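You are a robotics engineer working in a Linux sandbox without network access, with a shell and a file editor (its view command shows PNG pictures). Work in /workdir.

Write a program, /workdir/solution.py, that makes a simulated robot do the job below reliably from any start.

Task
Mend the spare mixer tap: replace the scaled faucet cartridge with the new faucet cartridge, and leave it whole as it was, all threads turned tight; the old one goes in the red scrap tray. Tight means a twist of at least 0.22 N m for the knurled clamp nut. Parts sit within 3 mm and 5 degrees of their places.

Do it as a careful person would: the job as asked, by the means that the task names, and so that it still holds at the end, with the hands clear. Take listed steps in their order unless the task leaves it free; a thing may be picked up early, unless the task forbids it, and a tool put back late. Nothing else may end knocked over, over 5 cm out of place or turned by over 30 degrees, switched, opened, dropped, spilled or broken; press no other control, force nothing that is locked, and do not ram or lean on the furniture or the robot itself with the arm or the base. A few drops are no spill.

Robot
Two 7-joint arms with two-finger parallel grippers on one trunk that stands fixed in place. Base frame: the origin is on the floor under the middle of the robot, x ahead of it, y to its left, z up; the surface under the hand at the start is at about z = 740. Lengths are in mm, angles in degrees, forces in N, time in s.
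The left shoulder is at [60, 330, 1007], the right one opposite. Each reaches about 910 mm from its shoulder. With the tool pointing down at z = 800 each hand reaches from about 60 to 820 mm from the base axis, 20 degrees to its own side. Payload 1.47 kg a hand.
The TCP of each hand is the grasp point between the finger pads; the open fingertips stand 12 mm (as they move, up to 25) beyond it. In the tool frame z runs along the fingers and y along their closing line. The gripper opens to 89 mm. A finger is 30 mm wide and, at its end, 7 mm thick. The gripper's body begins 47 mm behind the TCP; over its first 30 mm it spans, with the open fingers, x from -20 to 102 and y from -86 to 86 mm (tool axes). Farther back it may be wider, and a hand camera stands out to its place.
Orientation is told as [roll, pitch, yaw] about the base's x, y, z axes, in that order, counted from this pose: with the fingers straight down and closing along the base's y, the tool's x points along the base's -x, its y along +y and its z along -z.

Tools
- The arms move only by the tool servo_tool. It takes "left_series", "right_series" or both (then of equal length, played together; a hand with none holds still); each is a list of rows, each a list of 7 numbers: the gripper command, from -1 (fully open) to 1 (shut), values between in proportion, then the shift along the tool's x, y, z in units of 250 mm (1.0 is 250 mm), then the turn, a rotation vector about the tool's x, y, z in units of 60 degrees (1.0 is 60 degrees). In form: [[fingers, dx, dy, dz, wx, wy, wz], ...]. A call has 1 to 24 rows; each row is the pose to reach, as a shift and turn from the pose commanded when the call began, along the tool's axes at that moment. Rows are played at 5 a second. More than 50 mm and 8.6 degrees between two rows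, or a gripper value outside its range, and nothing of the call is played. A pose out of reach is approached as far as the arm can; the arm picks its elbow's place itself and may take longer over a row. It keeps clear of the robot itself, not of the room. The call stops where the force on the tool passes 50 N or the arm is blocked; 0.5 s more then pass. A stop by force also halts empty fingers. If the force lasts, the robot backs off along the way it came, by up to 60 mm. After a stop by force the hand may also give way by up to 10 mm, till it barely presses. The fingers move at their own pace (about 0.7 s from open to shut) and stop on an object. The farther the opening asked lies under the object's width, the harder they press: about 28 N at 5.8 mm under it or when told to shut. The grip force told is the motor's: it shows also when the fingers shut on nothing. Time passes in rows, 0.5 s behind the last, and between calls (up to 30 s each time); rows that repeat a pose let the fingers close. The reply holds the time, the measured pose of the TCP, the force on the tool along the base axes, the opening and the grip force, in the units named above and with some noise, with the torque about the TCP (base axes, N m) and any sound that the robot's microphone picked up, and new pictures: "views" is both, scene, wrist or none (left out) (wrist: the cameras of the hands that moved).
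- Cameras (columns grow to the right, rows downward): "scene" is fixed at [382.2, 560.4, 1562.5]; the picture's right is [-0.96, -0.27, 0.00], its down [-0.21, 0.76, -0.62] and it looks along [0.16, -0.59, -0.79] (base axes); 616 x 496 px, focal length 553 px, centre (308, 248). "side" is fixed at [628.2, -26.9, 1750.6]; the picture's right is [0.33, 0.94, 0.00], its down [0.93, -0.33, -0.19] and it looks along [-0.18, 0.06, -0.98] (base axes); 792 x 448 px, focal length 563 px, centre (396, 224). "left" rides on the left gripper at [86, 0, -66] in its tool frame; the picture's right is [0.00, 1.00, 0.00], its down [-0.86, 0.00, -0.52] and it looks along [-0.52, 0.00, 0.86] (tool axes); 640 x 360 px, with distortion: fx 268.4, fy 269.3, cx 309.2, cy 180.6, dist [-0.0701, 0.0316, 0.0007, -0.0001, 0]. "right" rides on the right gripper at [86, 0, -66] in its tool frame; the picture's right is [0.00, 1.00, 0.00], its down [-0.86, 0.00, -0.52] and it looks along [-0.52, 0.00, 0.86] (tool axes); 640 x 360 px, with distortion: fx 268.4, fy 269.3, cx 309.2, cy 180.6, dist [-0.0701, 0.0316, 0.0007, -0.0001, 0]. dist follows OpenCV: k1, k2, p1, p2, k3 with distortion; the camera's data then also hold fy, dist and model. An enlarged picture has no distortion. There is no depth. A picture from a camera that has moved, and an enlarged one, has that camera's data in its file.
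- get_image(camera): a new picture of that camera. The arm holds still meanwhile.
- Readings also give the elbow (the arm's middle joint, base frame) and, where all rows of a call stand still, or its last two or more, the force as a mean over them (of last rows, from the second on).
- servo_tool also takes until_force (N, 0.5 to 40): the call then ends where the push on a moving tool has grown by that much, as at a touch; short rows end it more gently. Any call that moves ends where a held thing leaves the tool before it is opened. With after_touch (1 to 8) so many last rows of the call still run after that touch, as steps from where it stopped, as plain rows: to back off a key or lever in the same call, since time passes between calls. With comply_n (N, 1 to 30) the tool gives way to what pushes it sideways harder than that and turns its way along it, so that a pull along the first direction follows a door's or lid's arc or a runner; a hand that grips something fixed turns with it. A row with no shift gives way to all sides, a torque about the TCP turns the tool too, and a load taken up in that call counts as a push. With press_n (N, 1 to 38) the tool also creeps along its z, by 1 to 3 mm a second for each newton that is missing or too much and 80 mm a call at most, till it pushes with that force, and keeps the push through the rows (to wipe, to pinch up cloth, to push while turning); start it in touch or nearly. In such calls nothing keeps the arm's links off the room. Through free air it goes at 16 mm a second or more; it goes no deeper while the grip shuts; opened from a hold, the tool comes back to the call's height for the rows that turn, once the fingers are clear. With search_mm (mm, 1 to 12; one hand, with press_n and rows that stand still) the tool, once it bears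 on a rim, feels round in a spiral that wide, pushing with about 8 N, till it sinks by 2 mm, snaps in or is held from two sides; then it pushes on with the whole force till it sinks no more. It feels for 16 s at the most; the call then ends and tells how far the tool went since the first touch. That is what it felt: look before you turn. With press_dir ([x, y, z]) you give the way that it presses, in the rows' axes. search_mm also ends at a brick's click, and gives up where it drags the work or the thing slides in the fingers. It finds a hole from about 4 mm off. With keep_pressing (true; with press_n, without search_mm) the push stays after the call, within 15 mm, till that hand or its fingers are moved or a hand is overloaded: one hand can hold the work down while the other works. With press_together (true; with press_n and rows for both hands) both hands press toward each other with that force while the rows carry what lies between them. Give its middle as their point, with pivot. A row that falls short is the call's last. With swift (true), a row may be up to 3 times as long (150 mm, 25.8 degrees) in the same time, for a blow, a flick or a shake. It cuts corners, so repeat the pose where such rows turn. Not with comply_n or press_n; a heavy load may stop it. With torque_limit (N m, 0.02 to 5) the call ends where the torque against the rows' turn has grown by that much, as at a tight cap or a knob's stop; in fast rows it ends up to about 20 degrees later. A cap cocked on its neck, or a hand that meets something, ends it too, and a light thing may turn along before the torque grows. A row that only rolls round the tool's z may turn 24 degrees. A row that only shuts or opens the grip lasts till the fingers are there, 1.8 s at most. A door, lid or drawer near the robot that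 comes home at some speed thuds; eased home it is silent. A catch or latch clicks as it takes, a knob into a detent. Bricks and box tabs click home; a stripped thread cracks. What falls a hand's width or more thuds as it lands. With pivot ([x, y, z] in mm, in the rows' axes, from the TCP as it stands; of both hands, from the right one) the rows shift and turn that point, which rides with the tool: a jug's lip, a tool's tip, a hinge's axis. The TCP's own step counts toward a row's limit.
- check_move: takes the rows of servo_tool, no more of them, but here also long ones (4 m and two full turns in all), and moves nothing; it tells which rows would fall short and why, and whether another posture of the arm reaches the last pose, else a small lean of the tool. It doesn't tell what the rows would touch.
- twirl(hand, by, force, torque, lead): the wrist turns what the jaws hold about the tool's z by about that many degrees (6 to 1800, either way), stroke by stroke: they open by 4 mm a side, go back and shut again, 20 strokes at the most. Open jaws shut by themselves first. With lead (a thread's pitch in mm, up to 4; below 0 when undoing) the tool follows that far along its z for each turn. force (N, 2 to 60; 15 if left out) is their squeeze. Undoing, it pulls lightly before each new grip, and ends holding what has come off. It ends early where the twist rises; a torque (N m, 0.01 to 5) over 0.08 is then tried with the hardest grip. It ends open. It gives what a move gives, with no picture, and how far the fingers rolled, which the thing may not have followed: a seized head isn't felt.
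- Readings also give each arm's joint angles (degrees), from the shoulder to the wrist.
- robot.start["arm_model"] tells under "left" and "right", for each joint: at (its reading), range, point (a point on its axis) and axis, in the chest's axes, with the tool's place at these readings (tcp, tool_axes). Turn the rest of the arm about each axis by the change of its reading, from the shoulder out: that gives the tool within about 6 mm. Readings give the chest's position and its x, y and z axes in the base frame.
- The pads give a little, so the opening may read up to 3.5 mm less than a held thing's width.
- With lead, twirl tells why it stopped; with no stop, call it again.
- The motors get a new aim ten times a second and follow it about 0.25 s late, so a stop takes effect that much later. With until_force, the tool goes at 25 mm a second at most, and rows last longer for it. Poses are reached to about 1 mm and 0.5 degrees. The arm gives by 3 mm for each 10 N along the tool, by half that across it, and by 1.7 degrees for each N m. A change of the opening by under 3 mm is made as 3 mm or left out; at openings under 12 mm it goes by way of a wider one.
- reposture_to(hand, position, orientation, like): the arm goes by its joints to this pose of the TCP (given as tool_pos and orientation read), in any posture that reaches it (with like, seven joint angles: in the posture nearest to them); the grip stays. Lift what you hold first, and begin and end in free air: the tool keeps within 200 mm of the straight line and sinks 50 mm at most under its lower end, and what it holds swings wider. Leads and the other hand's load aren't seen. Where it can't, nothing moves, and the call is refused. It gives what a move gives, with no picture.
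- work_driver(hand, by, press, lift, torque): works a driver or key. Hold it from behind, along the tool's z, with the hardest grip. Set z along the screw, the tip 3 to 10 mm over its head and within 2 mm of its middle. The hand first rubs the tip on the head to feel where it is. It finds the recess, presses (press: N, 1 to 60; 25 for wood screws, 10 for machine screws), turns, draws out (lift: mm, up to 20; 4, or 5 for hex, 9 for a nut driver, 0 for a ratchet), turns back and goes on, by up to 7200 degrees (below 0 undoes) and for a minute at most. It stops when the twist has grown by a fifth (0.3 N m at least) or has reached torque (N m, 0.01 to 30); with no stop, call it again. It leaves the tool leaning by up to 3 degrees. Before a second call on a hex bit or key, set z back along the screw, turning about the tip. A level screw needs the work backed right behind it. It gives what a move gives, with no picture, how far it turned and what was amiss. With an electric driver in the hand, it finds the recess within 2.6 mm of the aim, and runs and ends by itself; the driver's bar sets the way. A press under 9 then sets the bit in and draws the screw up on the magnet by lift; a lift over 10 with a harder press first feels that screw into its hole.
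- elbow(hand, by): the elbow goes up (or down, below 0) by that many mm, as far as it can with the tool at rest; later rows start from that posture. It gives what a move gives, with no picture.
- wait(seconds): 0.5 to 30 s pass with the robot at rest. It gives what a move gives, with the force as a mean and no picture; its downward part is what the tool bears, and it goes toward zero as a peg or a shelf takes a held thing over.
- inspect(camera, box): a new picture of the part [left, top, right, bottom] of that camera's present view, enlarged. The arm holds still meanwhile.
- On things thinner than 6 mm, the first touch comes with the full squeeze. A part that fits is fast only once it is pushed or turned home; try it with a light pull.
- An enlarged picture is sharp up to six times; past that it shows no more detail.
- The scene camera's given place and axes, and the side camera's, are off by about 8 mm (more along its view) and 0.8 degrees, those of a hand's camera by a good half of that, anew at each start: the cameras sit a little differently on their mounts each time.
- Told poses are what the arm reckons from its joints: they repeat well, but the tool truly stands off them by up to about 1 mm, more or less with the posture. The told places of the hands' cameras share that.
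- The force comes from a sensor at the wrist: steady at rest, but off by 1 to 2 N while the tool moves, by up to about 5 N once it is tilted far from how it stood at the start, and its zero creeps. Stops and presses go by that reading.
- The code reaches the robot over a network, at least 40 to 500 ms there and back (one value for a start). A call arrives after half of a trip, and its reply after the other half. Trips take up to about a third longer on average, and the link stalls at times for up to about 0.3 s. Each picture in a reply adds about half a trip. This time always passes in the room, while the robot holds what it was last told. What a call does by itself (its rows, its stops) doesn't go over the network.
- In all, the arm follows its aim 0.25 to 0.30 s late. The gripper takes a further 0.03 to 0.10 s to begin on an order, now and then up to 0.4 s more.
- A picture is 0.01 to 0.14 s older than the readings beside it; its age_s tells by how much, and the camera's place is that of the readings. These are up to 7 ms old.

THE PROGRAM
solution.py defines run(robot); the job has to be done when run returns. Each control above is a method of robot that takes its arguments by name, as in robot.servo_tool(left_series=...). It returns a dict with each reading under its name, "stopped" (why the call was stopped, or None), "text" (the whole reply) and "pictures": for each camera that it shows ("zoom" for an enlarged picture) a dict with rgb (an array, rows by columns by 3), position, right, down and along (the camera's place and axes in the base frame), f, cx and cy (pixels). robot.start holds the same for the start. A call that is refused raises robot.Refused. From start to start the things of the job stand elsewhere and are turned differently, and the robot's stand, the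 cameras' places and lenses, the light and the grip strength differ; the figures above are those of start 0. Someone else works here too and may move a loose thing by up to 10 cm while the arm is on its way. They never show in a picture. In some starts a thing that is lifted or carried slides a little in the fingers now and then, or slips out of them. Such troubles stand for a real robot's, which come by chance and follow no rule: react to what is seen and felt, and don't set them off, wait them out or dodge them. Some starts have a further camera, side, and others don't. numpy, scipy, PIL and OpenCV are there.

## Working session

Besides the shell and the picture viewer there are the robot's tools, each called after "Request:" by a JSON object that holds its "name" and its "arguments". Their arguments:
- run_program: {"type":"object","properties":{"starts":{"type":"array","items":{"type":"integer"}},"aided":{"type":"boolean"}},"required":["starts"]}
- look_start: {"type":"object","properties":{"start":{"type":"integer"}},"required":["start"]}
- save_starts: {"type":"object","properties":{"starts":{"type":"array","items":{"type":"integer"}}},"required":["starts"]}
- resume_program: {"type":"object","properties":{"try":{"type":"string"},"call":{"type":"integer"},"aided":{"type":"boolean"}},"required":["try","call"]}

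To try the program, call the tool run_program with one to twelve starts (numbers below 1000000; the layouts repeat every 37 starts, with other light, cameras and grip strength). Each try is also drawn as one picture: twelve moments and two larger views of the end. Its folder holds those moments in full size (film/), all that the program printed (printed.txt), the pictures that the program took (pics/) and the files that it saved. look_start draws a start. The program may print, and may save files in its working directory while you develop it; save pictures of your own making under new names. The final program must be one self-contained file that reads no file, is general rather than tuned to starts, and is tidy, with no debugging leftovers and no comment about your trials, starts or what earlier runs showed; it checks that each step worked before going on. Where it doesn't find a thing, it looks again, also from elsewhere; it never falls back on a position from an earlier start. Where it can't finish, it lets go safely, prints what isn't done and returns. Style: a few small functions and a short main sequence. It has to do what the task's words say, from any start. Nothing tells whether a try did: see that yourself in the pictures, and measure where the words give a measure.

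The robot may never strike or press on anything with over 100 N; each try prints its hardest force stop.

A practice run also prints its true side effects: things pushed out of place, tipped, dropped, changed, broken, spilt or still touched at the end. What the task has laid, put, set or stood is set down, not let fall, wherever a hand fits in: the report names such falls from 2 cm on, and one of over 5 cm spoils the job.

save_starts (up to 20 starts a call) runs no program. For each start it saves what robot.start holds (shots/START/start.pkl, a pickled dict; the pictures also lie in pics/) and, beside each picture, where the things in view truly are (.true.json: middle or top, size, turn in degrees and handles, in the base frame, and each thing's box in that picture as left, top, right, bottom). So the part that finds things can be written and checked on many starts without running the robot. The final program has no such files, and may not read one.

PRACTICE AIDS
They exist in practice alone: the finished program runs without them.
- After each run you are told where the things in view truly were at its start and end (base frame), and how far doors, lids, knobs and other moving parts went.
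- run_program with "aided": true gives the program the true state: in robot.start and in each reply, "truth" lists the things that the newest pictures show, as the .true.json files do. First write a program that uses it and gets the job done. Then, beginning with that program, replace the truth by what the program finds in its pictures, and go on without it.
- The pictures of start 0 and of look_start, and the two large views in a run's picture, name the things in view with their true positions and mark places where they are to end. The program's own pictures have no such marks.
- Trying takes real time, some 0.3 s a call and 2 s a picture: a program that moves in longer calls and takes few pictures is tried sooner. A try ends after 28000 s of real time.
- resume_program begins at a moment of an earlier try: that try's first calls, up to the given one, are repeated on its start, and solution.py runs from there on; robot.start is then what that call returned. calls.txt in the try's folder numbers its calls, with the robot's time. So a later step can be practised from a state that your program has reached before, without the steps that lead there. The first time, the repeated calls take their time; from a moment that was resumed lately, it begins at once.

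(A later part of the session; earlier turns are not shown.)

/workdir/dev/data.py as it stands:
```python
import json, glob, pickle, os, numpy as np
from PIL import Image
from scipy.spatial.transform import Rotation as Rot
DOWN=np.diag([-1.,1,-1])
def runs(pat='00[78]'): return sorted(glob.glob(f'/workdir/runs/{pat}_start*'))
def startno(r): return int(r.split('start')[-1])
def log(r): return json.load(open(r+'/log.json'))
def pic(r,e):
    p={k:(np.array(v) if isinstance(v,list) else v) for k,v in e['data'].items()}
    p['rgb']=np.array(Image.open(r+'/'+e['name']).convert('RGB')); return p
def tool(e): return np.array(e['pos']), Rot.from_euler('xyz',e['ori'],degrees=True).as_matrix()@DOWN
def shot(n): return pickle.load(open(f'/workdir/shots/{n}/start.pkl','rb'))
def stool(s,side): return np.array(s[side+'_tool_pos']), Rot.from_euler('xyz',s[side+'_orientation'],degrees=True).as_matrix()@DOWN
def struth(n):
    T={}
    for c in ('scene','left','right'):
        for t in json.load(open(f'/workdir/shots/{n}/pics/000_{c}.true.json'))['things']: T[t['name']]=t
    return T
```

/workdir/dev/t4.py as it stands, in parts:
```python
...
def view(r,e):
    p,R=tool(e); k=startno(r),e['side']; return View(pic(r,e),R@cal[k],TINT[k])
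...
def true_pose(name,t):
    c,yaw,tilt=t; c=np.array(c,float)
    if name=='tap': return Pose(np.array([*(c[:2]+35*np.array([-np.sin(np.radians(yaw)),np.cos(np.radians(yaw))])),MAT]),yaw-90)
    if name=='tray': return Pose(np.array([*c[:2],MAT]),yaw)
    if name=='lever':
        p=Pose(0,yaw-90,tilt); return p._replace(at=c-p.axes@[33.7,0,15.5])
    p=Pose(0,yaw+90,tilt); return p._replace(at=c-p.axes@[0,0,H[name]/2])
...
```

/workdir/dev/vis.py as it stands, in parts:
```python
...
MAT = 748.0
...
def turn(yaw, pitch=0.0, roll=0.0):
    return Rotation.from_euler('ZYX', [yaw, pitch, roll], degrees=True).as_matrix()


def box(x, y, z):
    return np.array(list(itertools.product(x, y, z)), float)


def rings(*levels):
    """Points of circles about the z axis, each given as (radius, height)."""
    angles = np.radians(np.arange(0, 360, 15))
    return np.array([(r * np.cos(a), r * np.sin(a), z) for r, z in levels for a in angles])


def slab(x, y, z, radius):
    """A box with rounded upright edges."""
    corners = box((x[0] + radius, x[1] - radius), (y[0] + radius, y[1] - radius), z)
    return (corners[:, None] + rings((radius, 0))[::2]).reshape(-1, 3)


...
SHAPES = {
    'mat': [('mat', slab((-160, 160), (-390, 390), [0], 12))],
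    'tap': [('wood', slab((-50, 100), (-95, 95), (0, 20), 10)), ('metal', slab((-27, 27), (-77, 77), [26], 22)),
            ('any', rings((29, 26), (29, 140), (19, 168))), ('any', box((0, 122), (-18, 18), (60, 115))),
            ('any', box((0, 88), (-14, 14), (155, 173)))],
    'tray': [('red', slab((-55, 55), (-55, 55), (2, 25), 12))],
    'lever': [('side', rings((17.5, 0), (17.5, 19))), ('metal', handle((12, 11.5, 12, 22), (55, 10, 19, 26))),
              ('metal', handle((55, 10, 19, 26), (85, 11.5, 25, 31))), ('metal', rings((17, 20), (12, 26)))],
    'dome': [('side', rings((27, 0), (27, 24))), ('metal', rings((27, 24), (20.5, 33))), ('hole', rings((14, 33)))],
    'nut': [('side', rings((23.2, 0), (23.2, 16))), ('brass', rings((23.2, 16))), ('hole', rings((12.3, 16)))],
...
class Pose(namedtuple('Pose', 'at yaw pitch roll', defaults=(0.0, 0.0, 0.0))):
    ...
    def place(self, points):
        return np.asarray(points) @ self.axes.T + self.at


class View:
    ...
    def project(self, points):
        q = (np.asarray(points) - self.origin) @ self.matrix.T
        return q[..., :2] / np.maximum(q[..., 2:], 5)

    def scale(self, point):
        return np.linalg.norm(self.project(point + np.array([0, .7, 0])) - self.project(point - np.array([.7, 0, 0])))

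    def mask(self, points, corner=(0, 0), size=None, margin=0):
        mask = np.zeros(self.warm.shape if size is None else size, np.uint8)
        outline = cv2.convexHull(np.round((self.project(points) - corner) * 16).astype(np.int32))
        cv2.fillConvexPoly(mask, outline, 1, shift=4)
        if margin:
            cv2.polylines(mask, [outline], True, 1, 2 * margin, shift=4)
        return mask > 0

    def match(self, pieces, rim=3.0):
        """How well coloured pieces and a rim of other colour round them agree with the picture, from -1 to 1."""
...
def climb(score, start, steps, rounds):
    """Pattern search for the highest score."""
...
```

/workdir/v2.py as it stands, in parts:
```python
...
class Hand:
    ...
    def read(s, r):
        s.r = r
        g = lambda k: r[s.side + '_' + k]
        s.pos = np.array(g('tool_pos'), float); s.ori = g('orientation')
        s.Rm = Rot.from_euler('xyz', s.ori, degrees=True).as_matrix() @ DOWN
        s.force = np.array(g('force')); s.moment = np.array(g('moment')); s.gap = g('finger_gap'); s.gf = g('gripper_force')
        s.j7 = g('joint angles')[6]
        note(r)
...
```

View /workdir/tmp/m.png

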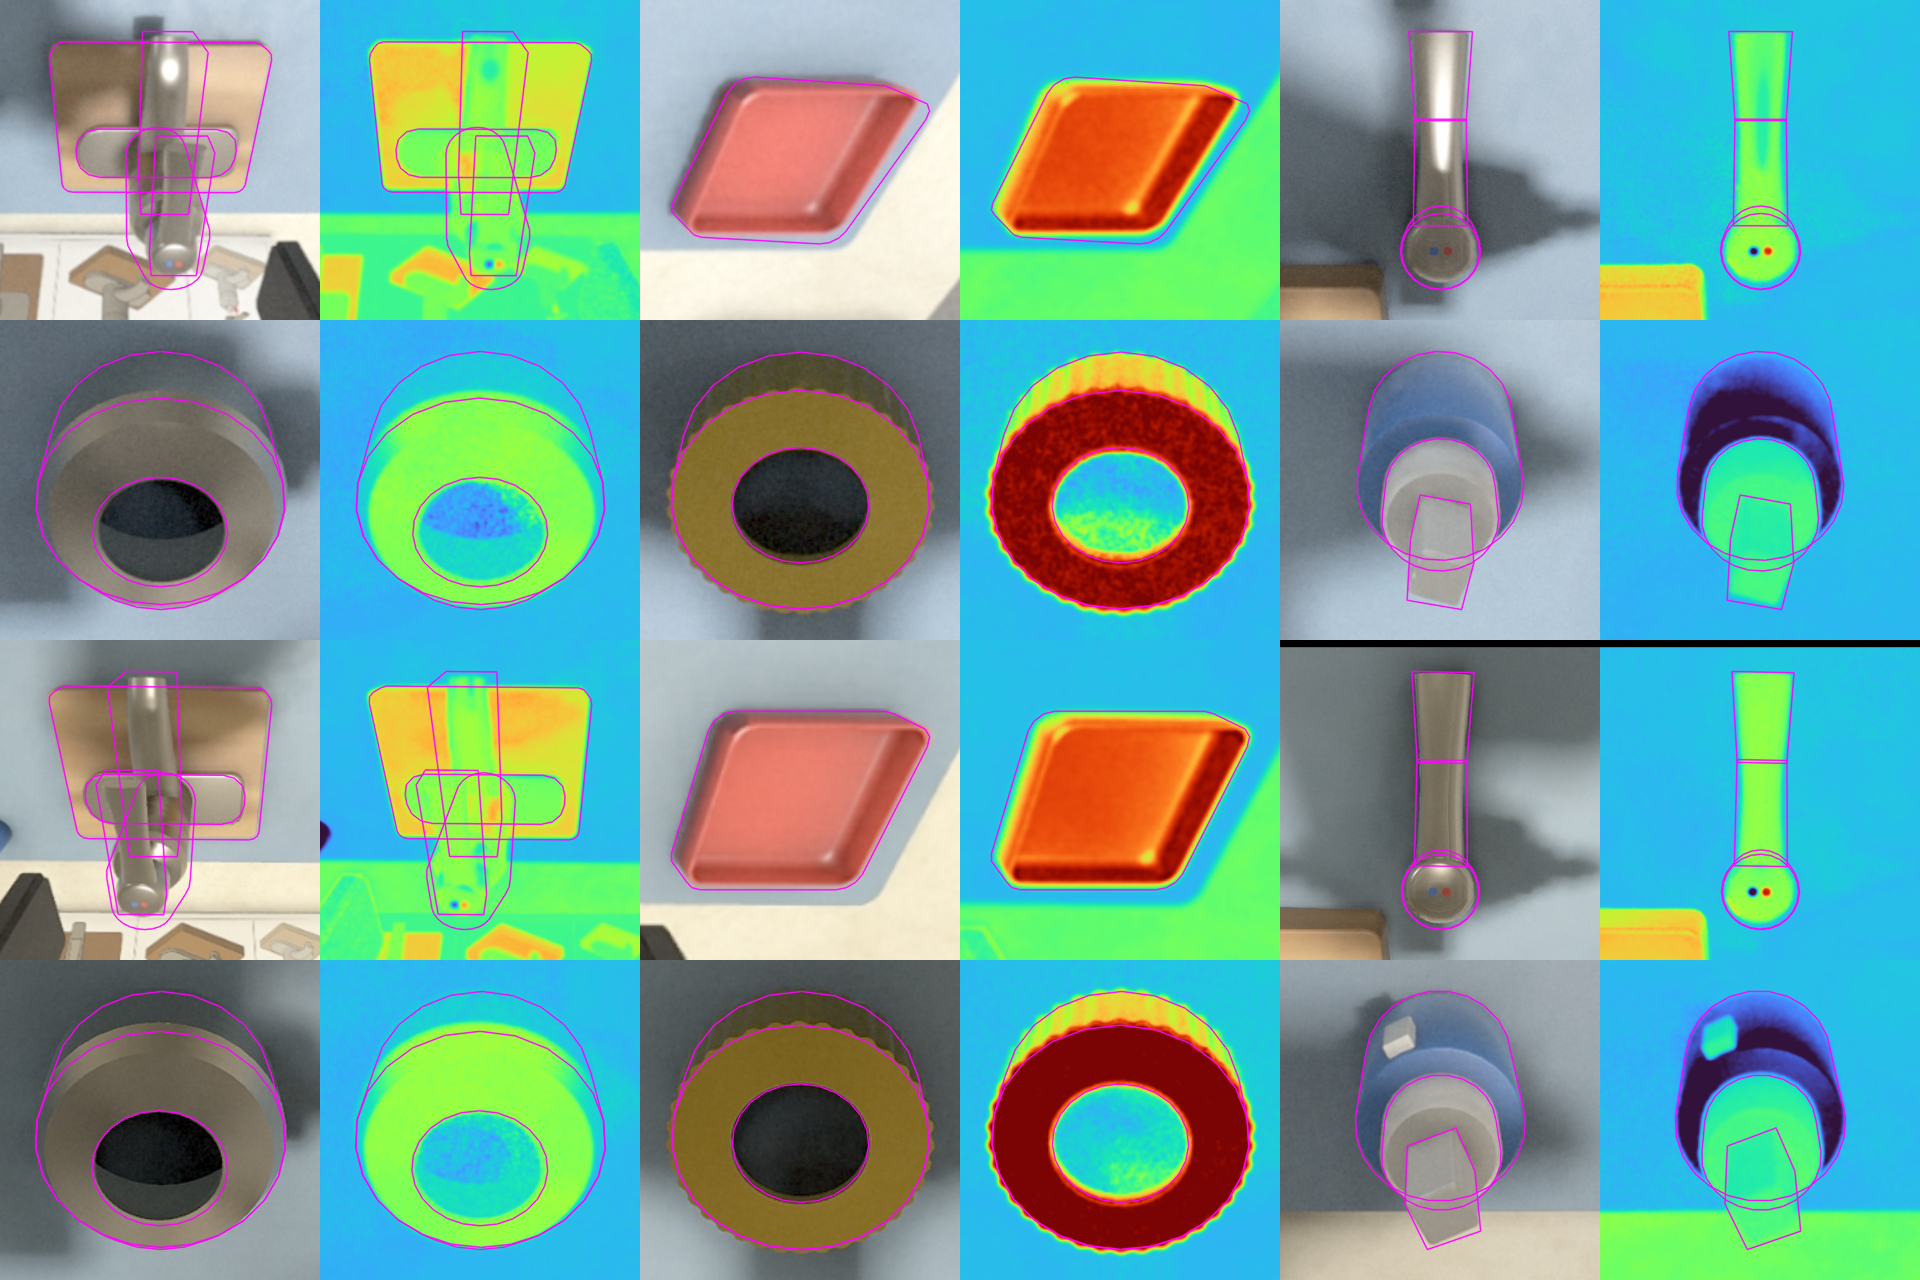

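```bash
cd /workdir/dev && python3 - <<'E'
s=open('vis.py').read()
s=s.replace("('side', rings((27, 0), (27, 24))), ('metal', rings((27, 24), (20.5, 33))), ('hole', rings((14, 33)))","('side', rings((27, 0), (27, 21))), ('metal', rings((26.3, 22), (24, 27), (14, 33))), ('hole', rings((13.4, 32.6)))")
s=s.replace("slab((-55, 55), (-55, 55), (2, 25), 12)","slab((-53, 53), (-53, 53), (4, 25), 12)")
s+='''

# How each thing can lie, as (pitch, roll); the first is the right way up.
RESTS = {'mat': [(0, 0)], 'tap': [(0, 0)], 'tray': [(0, 0)], 'lever': [(20, 0), (183, 0), (0, 90), (0, -90)],
         'dome': [(0, 0), (180, 0), (90, 0)], 'nut': [(0, 0), (180, 0), (90, 0)], 'old': [(0, 0), (90, 0)], 'new': [(0, 0), (90, 0)]}
CORE = {'lever': 15, 'dome': 16, 'nut': 8, 'old': 20, 'new': 20}


def points_of(name):
    return np.vstack([piece for _, piece in SHAPES[name]])


def pieces_of(name, pose):
    axes = pose.axes
    return [(colour, piece @ axes.T + pose.at) for colour, piece in SHAPES[name]]


def resting(name, xy, floor, yaw, rest):
    """The pose of a thing that lies on a level floor with its core over xy."""
    axes = turn(yaw, *rest)
    core = axes @ [0, 0, CORE.get(name, 0)]
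    return Pose(np.array([xy[0] - core[0], xy[1] - core[1], floor - (points_of(name) @ axes[2]).min()]), yaw, *rest)


def refine(view, name, pose, step=2.0, rounds=5):
    """Slide and turn a pose till it fits the picture best. Gives the pose and its score."""
    def moved(q):
        return pose._replace(at=np.array([q[0], q[1], pose.at[2]]), yaw=q[2])
    best, score = climb(lambda q: view.match(pieces_of(name, moved(q))), [*pose.at[:2], pose.yaw], [step, step, 2 * step], rounds)
    return moved(best), score


def search(view, name, area, floor=lambda xy: MAT):
    """Try a thing in all its rests wherever the picture shows its colour. Gives the best pose and its score."""
    step = {'mat': 100, 'tap': 25, 'tray': 25}.get(name, 10)
    grid = np.mgrid[area[0][0]:area[1][0]:step, area[0][1]:area[1][1]:step].reshape(2, -1).T
    colour = next(colour for colour, _ in SHAPES[name] if colour != 'side')
    shown = (view.maps[colour] * view.seen > 0).astype(np.float32)
    tries = []
    for xy in grid:
        core = np.array([*xy, floor(xy) + CORE.get(name, 0)])
        (u, v), r = view.project(core).astype(int), int(1.6 * step * view.scale(core)) + 1
        patch = shown[max(v - r, 0):max(v + r, 0), max(u - r, 0):max(u + r, 0)]
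        if patch.sum() < 0.25 * (2 * r) ** 2:
            continue
        for rest in RESTS[name]:
            round_ = name not in ('mat', 'tap', 'tray', 'lever') and rest[0] != 90
            for yaw in [0] if round_ else range(0, 360, 20):
                pose = resting(name, xy, floor(xy), yaw, rest)
                tries.append((view.match(pieces_of(name, pose), step / 3), pose))
    tries.sort(key=lambda t: -t[0])
    starts = [pose for rest in RESTS[name] for _, pose in [t for t in tries if t[1][2:] == rest][:3]]
    return max((refine(view, name, pose, step / 2.5) for pose in starts), key=lambda t: t[1], default=(None, -1))


def fingertip(gap):
    return np.interp(gap, [0, 22, 35, 47, 55, 70, 89], [24.5, 25.2, 24.8, 23.3, 22.1, 18.7, 12])


def fingers(gap):
    """Rough outlines of both fingers in the tool's frame."""
    y, z = gap / 2, fingertip(gap)
    finger = np.vstack([box((-15.5, 15.5), (y, y + 8), [z + 0.5]), box((-16, 16), (y, y + 16), [z - 25]), box((-18, 18), (y, y + 50), [-50])])
    return [finger, finger * [1, -1, 1]]
'''
open('vis.py','w').write(s)
E
cat > t5.py <<'E'
from t4 import *
def masked(r,e,tap=True):
    v=view(r,e); p,R=tool(e); t=true_pose('tap',e['truth']['tap'])
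    v.seen=v.mask(t.place(box((-100,220),(-390,390),[0]))).astype(np.float32)
    for f in fingers(e['gap']): v.seen[v.mask(f@R.T+p,margin=1)]=0
    for c,q in pieces_of('tap',t)[1:4]: v.seen[v.mask(q,margin=3)]=0
    return v
OFF={1:(-1.3,.2),10:(-1,.6),11:(-1,-1.1),12:(-.7,-.3),14:(0,.3),18:(2.1,-.2),2:(.4,-.5),4:(1.8,.2),6:(-1.8,.1),7:(1.1,1.1),8:(-.2,-.8),9:(-1,-.7)}
if __name__=='__main__':
  for name in('nut','dome','lever','new','old'):
    for suf in('_mat','_mat_z','_near','_at'):
        rows=[]
        for r in runs('008'):
            for e in log(r):
                if e['tag']!=name+suf: continue
                t=true_pose(name,e['truth'][name]); p0,R=tool(e)
                if t.pitch>25 or t.at[2]>760 or np.linalg.norm(t.at[:2]-p0[:2])>60: continue
                v=masked(r,e); p,s=refine(v,name,t._replace(at=t.at+[2,-2,0]))
                d=R.T@(p.at-t.at-[*OFF[startno(r)],0]); rows.append([*d[:2],p.yaw-t.yaw,s])
        A=np.array(rows); print(name+suf,len(A),'mean',A.mean(0).round(2),'sd',A.std(0).round(2),'max',np.abs(A).max(0).round(1),'minscore',A[:,3].min().round(2))
E
time python3 t5.py
```

```text
nut_mat 13 mean [ 1.28 -0.12  2.67  0.61] sd [2.3  0.96 6.21 0.15] max [ 7.   2.3 10.2  0.7] minscore 0.14
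nut_mat_z 12 mean [ 0.32 -0.16  4.35  0.64] sd [1.76 0.7  5.08 0.14] max [ 3.9  1.3 11.8  0.8] minscore 0.22
nut_near 11 mean [ 1.47 -0.13  2.73  0.54] sd [1.68 0.72 2.35 0.08] max [4.9 1.2 6.2 0.7] minscore 0.45
nut_at 11 mean [ 2.86 -0.03  5.98  0.47] sd [1.87 0.65 4.72 0.06] max [ 6.6  1.2 13.2  0.6] minscore 0.39
dome_mat 9 mean [-2.08 -0.16  5.5   0.65] sd [1.2  0.67 5.71 0.02] max [ 3.4  1.3 12.5  0.7] minscore 0.59
dome_mat_z 9 mean [-1.97  0.09  3.97  0.67] sd [1.38 0.7  4.76 0.02] max [ 3.5  1.5 12.   0.7] minscore 0.63
dome_near 9 mean [-1.82 -0.17  4.44  0.63] sd [1.34 0.65 3.08 0.02] max [3.1 1.2 8.  0.7] minscore 0.61
dome_at 9 mean [-0.1   0.13  4.64  0.57] sd [1.43 0.62 5.05 0.02] max [ 2.6  1.4 13.5  0.6] minscore 0.54
lever_mat 11 mean [-1.39 -0.15  0.11  0.7 ] sd [1.81 0.87 0.16 0.04] max [3.6 1.6 0.5 0.8] minscore 0.64
lever_mat_z 11 mean [-1.44 -0.   -0.2   0.67] sd [1.86 1.16 0.79 0.05] max [3.6 2.3 2.  0.7] minscore 0.57
lever_near 11 mean [-1.37 -0.28 -0.18  0.7 ] sd [1.81 1.48 1.03 0.01] max [3.4 4.  3.2 0.7] minscore 0.68
lever_at 11 mean [-1.75  0.15 -0.07  0.65] sd [2.05 1.24 0.75 0.02] max [5.4 2.3 2.  0.7] minscore 0.63
new_mat 20 mean [-0.55  0.31  1.82  0.68] sd [1.8  1.32 3.85 0.12] max [ 3.7  2.8 10.5  0.8] minscore 0.26
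new_mat_z 20 mean [-0.51  0.48  3.85  0.77] sd [1.79 1.36 4.27 0.08] max [ 3.7  2.8 15.8  0.9] minscore 0.56
new_near 11 mean [-0.6   0.14  1.45  0.71] sd [1.69 1.43 3.85 0.08] max [3.3 2.3 6.5 0.8] minscore 0.54
new_at 11 mean [-0.05  0.23  0.09  0.67] sd [1.77 1.34 3.15 0.16] max [3.1 2.5 6.2 0.8] minscore 0.32
old_mat 12 mean [-0.24  1.31  1.33  0.91] sd [2.14 1.14 5.63 0.02] max [4.1 3.8 9.5 0.9] minscore 0.87
old_mat_z 12 mean [-0.08  1.56  3.19  0.92] sd [2.   1.05 4.45 0.02] max [4.1 3.9 8.  0.9] minscore 0.89
old_near 6 mean [1.72 0.87 1.42 0.91] sd [1.58 0.84 3.55 0.01] max [4.2 2.2 5.5 0.9] minscore 0.9
old_at 6 mean [ 2.18  0.85 -0.29  0.85] sd [1.15 0.67 2.11 0.01] max [4.1 1.6 4.  0.9] minscore 0.83
real	0m13.063s
user	0m11.625s
sys	0m0.865s
```

```bash
cd /workdir && ls && cat dev/vis.py
```

```text
dev
exp.py
lib.py
mock.py
montage.py
pics
pl.py
runs
shots
solution.py
start0
tmp
v1.py
v2.py
viz.py
import itertools
from collections import namedtuple

import cv2
import numpy as np
from scipy.spatial.transform import Rotation

MAT = 748.0


# ---------------------------------------------------------------- shapes

def turn(yaw, pitch=0.0, roll=0.0):
    return Rotation.from_euler('ZYX', [yaw, pitch, roll], degrees=True).as_matrix()


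def box(x, y, z):
    return np.array(list(itertools.product(x, y, z)), float)


def rings(*levels):
    """Points of circles about the z axis, each given as (radius, height)."""
    angles = np.radians(np.arange(0, 360, 15))
    return np.array([(r * np.cos(a), r * np.sin(a), z) for r, z in levels for a in angles])


def slab(x, y, z, radius):
    """A box with rounded upright edges."""
    corners = box((x[0] + radius, x[1] - radius), (y[0] + radius, y[1] - radius), z)
    return (corners[:, None] + rings((radius, 0))[::2]).reshape(-1, 3)


def cartridge(body, top):
    return [(body, rings((17.5, 0), (17.5, 36))), (top, rings((11.5, 36), (11.5, 50))), (top, box((-5, 5), (-5, 5), (50, 72)))]


def handle(*sections):
    """Points of the lever's handle from sections (distance, half width, bottom, top)."""
    return np.vstack([box([x], (-w, w), (low, high)) for x, w, low, high in sections])


# Convex pieces with their colours. z runs up a thing's axis; x runs along the spout, the handle or the key lug.
SHAPES = {
    'mat': [('mat', slab((-160, 160), (-390, 390), [0], 12))],
    'tap': [('wood', slab((-50, 100), (-95, 95), (0, 20), 10)), ('metal', slab((-27, 27), (-77, 77), [26], 22)),
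            ('any', rings((29, 26), (29, 140), (19, 168))), ('any', box((0, 122), (-18, 18), (60, 115))),
            ('any', box((0, 88), (-14, 14), (155, 173)))],
    'tray': [('red', slab((-53, 53), (-53, 53), (4, 25), 12))],
    'lever': [('side', rings((17.5, 0), (17.5, 19))), ('metal', handle((12, 11.5, 12, 22), (55, 10, 19, 26))),
              ('metal', handle((55, 10, 19, 26), (85, 11.5, 25, 31))), ('metal', rings((17, 20), (12, 26)))],
    'dome': [('side', rings((27, 0), (27, 21))), ('metal', rings((26.3, 22), (24, 27), (14, 33))), ('hole', rings((13.4, 32.6)))],
    'nut': [('side', rings((23.2, 0), (23.2, 16))), ('brass', rings((23.2, 16))), ('hole', rings((12.3, 16)))],
    'old': cartridge('khaki', 'khaki'),
    'new': cartridge('blue', 'white'),
}
# Each colour as a band of log(red / blue), counted from the mat's value. Shadows leave this ratio as it is.
BANDS = {'mat': (-0.15, 0.15), 'metal': (0.2, 0.68), 'wood': (0.45, 1.35), 'brass': (1.15, 9), 'blue': (-9, -0.25),
         'white': (0.12, 0.6), 'khaki': (0.25, 1.3), 'hole': (-9, 0.22), 'side': (0.15, 1.2)}


class Pose(namedtuple('Pose', 'at yaw pitch roll', defaults=(0.0, 0.0, 0.0))):
    @property
    def axes(self):
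        return turn(self.yaw, self.pitch, self.roll)

    def place(self, points):
        return np.asarray(points) @ self.axes.T + self.at


class View:
    def __init__(self, picture, shift=0.0, tint=(0.0, 0.0)):
        lens = np.array([[picture['f'], 0, picture['cx']], [0, picture.get('fy', picture['f']), picture['cy']], [0, 0, 1]])
        self.rgb = cv2.undistort(picture['rgb'], lens, np.array(picture['dist'])) if 'dist' in picture else picture['rgb']
        self.origin = np.array(picture['position']) + shift
        self.matrix = lens @ np.array([picture['right'], picture['down'], picture['along']])
        logs = np.log(cv2.GaussianBlur(self.rgb.astype(np.float32), (0, 0), 0.8) + 6)
        self.warm = logs[..., 0] - logs[..., 2] - tint[0]
        self.red = logs[..., 0] - logs[..., 1] - tint[1]
        redness = np.clip((self.red - 0.8) / 0.1, -1, 1)
        self.maps = {name: np.minimum(np.clip(np.minimum(self.warm - low, high - self.warm) / 0.08, -1, 1), -redness)
                     for name, (low, high) in BANDS.items()}
        self.maps.update(red=redness, any=np.zeros_like(redness), side=np.clip(self.maps['side'], 0, 0.5))
        self.seen = np.ones_like(redness)

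    def project(self, points):
        q = (np.asarray(points) - self.origin) @ self.matrix.T
        return q[..., :2] / np.maximum(q[..., 2:], 5)

    def scale(self, point):
        return np.linalg.norm(self.project(point + np.array([0, .7, 0])) - self.project(point - np.array([.7, 0, 0])))

    def mask(self, points, corner=(0, 0), size=None, margin=0):
        mask = np.zeros(self.warm.shape if size is None else size, np.uint8)
        outline = cv2.convexHull(np.round((self.project(points) - corner) * 16).astype(np.int32))
        cv2.fillConvexPoly(mask, outline, 1, shift=4)
        if margin:
            cv2.polylines(mask, [outline], True, 1, 2 * margin, shift=4)
        return mask > 0

    def match(self, pieces, rim=3.0):
        """How well coloured pieces and a rim of other colour round them agree with the picture, from -1 to 1."""
        points = np.vstack([p for _, p in pieces])
        pixels, margin = self.project(points), max(2, round(rim * self.scale(points.mean(0))))
        low = np.maximum(pixels.min(0) - margin, 0).astype(int)
        high = np.minimum(pixels.max(0) + margin + 2, self.warm.shape[::-1]).astype(int)
        if (high - low).min() < 4:
            return -1.0
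        window = np.s_[low[1]:high[1], low[0]:high[0]]
        agreement = np.full(self.seen[window].shape, np.nan, np.float32)
        for sign, grow in ((-1, margin), (1, 0)):
            for colour, piece in pieces:
                np.copyto(agreement, sign * self.maps[colour][window], where=self.mask(piece, low, agreement.shape, grow))
        inside = np.prod(high - low) / np.prod(np.ptp(pixels, axis=0) + 2 * margin + 2)
        return float(np.nansum(agreement * self.seen[window]) / max(1, np.isfinite(agreement).sum()) * min(1, inside))


def climb(score, start, steps, rounds):
    """Pattern search for the highest score."""
    best, steps = np.array(start, float), np.array(steps, float)
    top = score(best)
    ways = [sign * way for way in np.eye(len(best)) if way @ steps for sign in (1, -1)]
    for _ in range(rounds):
        gained = True
        while gained:
            gained = False
            for way in ways:
                value = score(best + way * steps)
                if value > top:
                    best, top, gained = best + way * steps, value, True
        steps /= 2
    return best, top


# How each thing can lie, as (pitch, roll); the first is the right way up.
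RESTS = {'mat': [(0, 0)], 'tap': [(0, 0)], 'tray': [(0, 0)], 'lever': [(20, 0), (183, 0), (0, 90), (0, -90)],
         'dome': [(0, 0), (180, 0), (90, 0)], 'nut': [(0, 0), (180, 0), (90, 0)], 'old': [(0, 0), (90, 0)], 'new': [(0, 0), (90, 0)]}
CORE = {'lever': 15, 'dome': 16, 'nut': 8, 'old': 20, 'new': 20}


def points_of(name):
    return np.vstack([piece for _, piece in SHAPES[name]])


def pieces_of(name, pose):
    axes = pose.axes
    return [(colour, piece @ axes.T + pose.at) for colour, piece in SHAPES[name]]


def resting(name, xy, floor, yaw, rest):
    """The pose of a thing that lies on a level floor with its core over xy."""
    axes = turn(yaw, *rest)
    core = axes @ [0, 0, CORE.get(name, 0)]
    return Pose(np.array([xy[0] - core[0], xy[1] - core[1], floor - (points_of(name) @ axes[2]).min()]), yaw, *rest)


def refine(view, name, pose, step=2.0, rounds=5):
    """Slide and turn a pose till it fits the picture best. Gives the pose and its score."""
    def moved(q):
        return pose._replace(at=np.array([q[0], q[1], pose.at[2]]), yaw=q[2])
    best, score = climb(lambda q: view.match(pieces_of(name, moved(q))), [*pose.at[:2], pose.yaw], [step, step, 2 * step], rounds)
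    return moved(best), score


def search(view, name, area, floor=lambda xy: MAT):
    """Try a thing in all its rests wherever the picture shows its colour. Gives the best pose and its score."""
    step = {'mat': 100, 'tap': 25, 'tray': 25}.get(name, 10)
    grid = np.mgrid[area[0][0]:area[1][0]:step, area[0][1]:area[1][1]:step].reshape(2, -1).T
    colour = next(colour for colour, _ in SHAPES[name] if colour != 'side')
    shown = (view.maps[colour] * view.seen > 0).astype(np.float32)
    tries = []
    for xy in grid:
        core = np.array([*xy, floor(xy) + CORE.get(name, 0)])
        (u, v), r = view.project(core).astype(int), int(1.6 * step * view.scale(core)) + 1
        patch = shown[max(v - r, 0):max(v + r, 0), max(u - r, 0):max(u + r, 0)]
        if patch.sum() < 0.25 * (2 * r) ** 2:
            continue
        for rest in RESTS[name]:
            round_ = name not in ('mat', 'tap', 'tray', 'lever') and rest[0] != 90
            for yaw in [0] if round_ else range(0, 360, 20):
                pose = resting(name, xy, floor(xy), yaw, rest)
                tries.append((view.match(pieces_of(name, pose), step / 3), pose))
    tries.sort(key=lambda t: -t[0])
    starts = [pose for rest in RESTS[name] for _, pose in [t for t in tries if t[1][2:] == rest][:3]]
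    return max((refine(view, name, pose, step / 2.5) for pose in starts), key=lambda t: t[1], default=(None, -1))


def fingertip(gap):
    return np.interp(gap, [0, 22, 35, 47, 55, 70, 89], [24.5, 25.2, 24.8, 23.3, 22.1, 18.7, 12])


def fingers(gap):
    """Rough outlines of both fingers in the tool's frame."""
    y, z = gap / 2, fingertip(gap)
    finger = np.vstack([box((-15.5, 15.5), (y, y + 8), [z + 0.5]), box((-16, 16), (y, y + 16), [z - 25]), box((-18, 18), (y, y + 50), [-50])])
    return [finger, finger * [1, -1, 1]]
```

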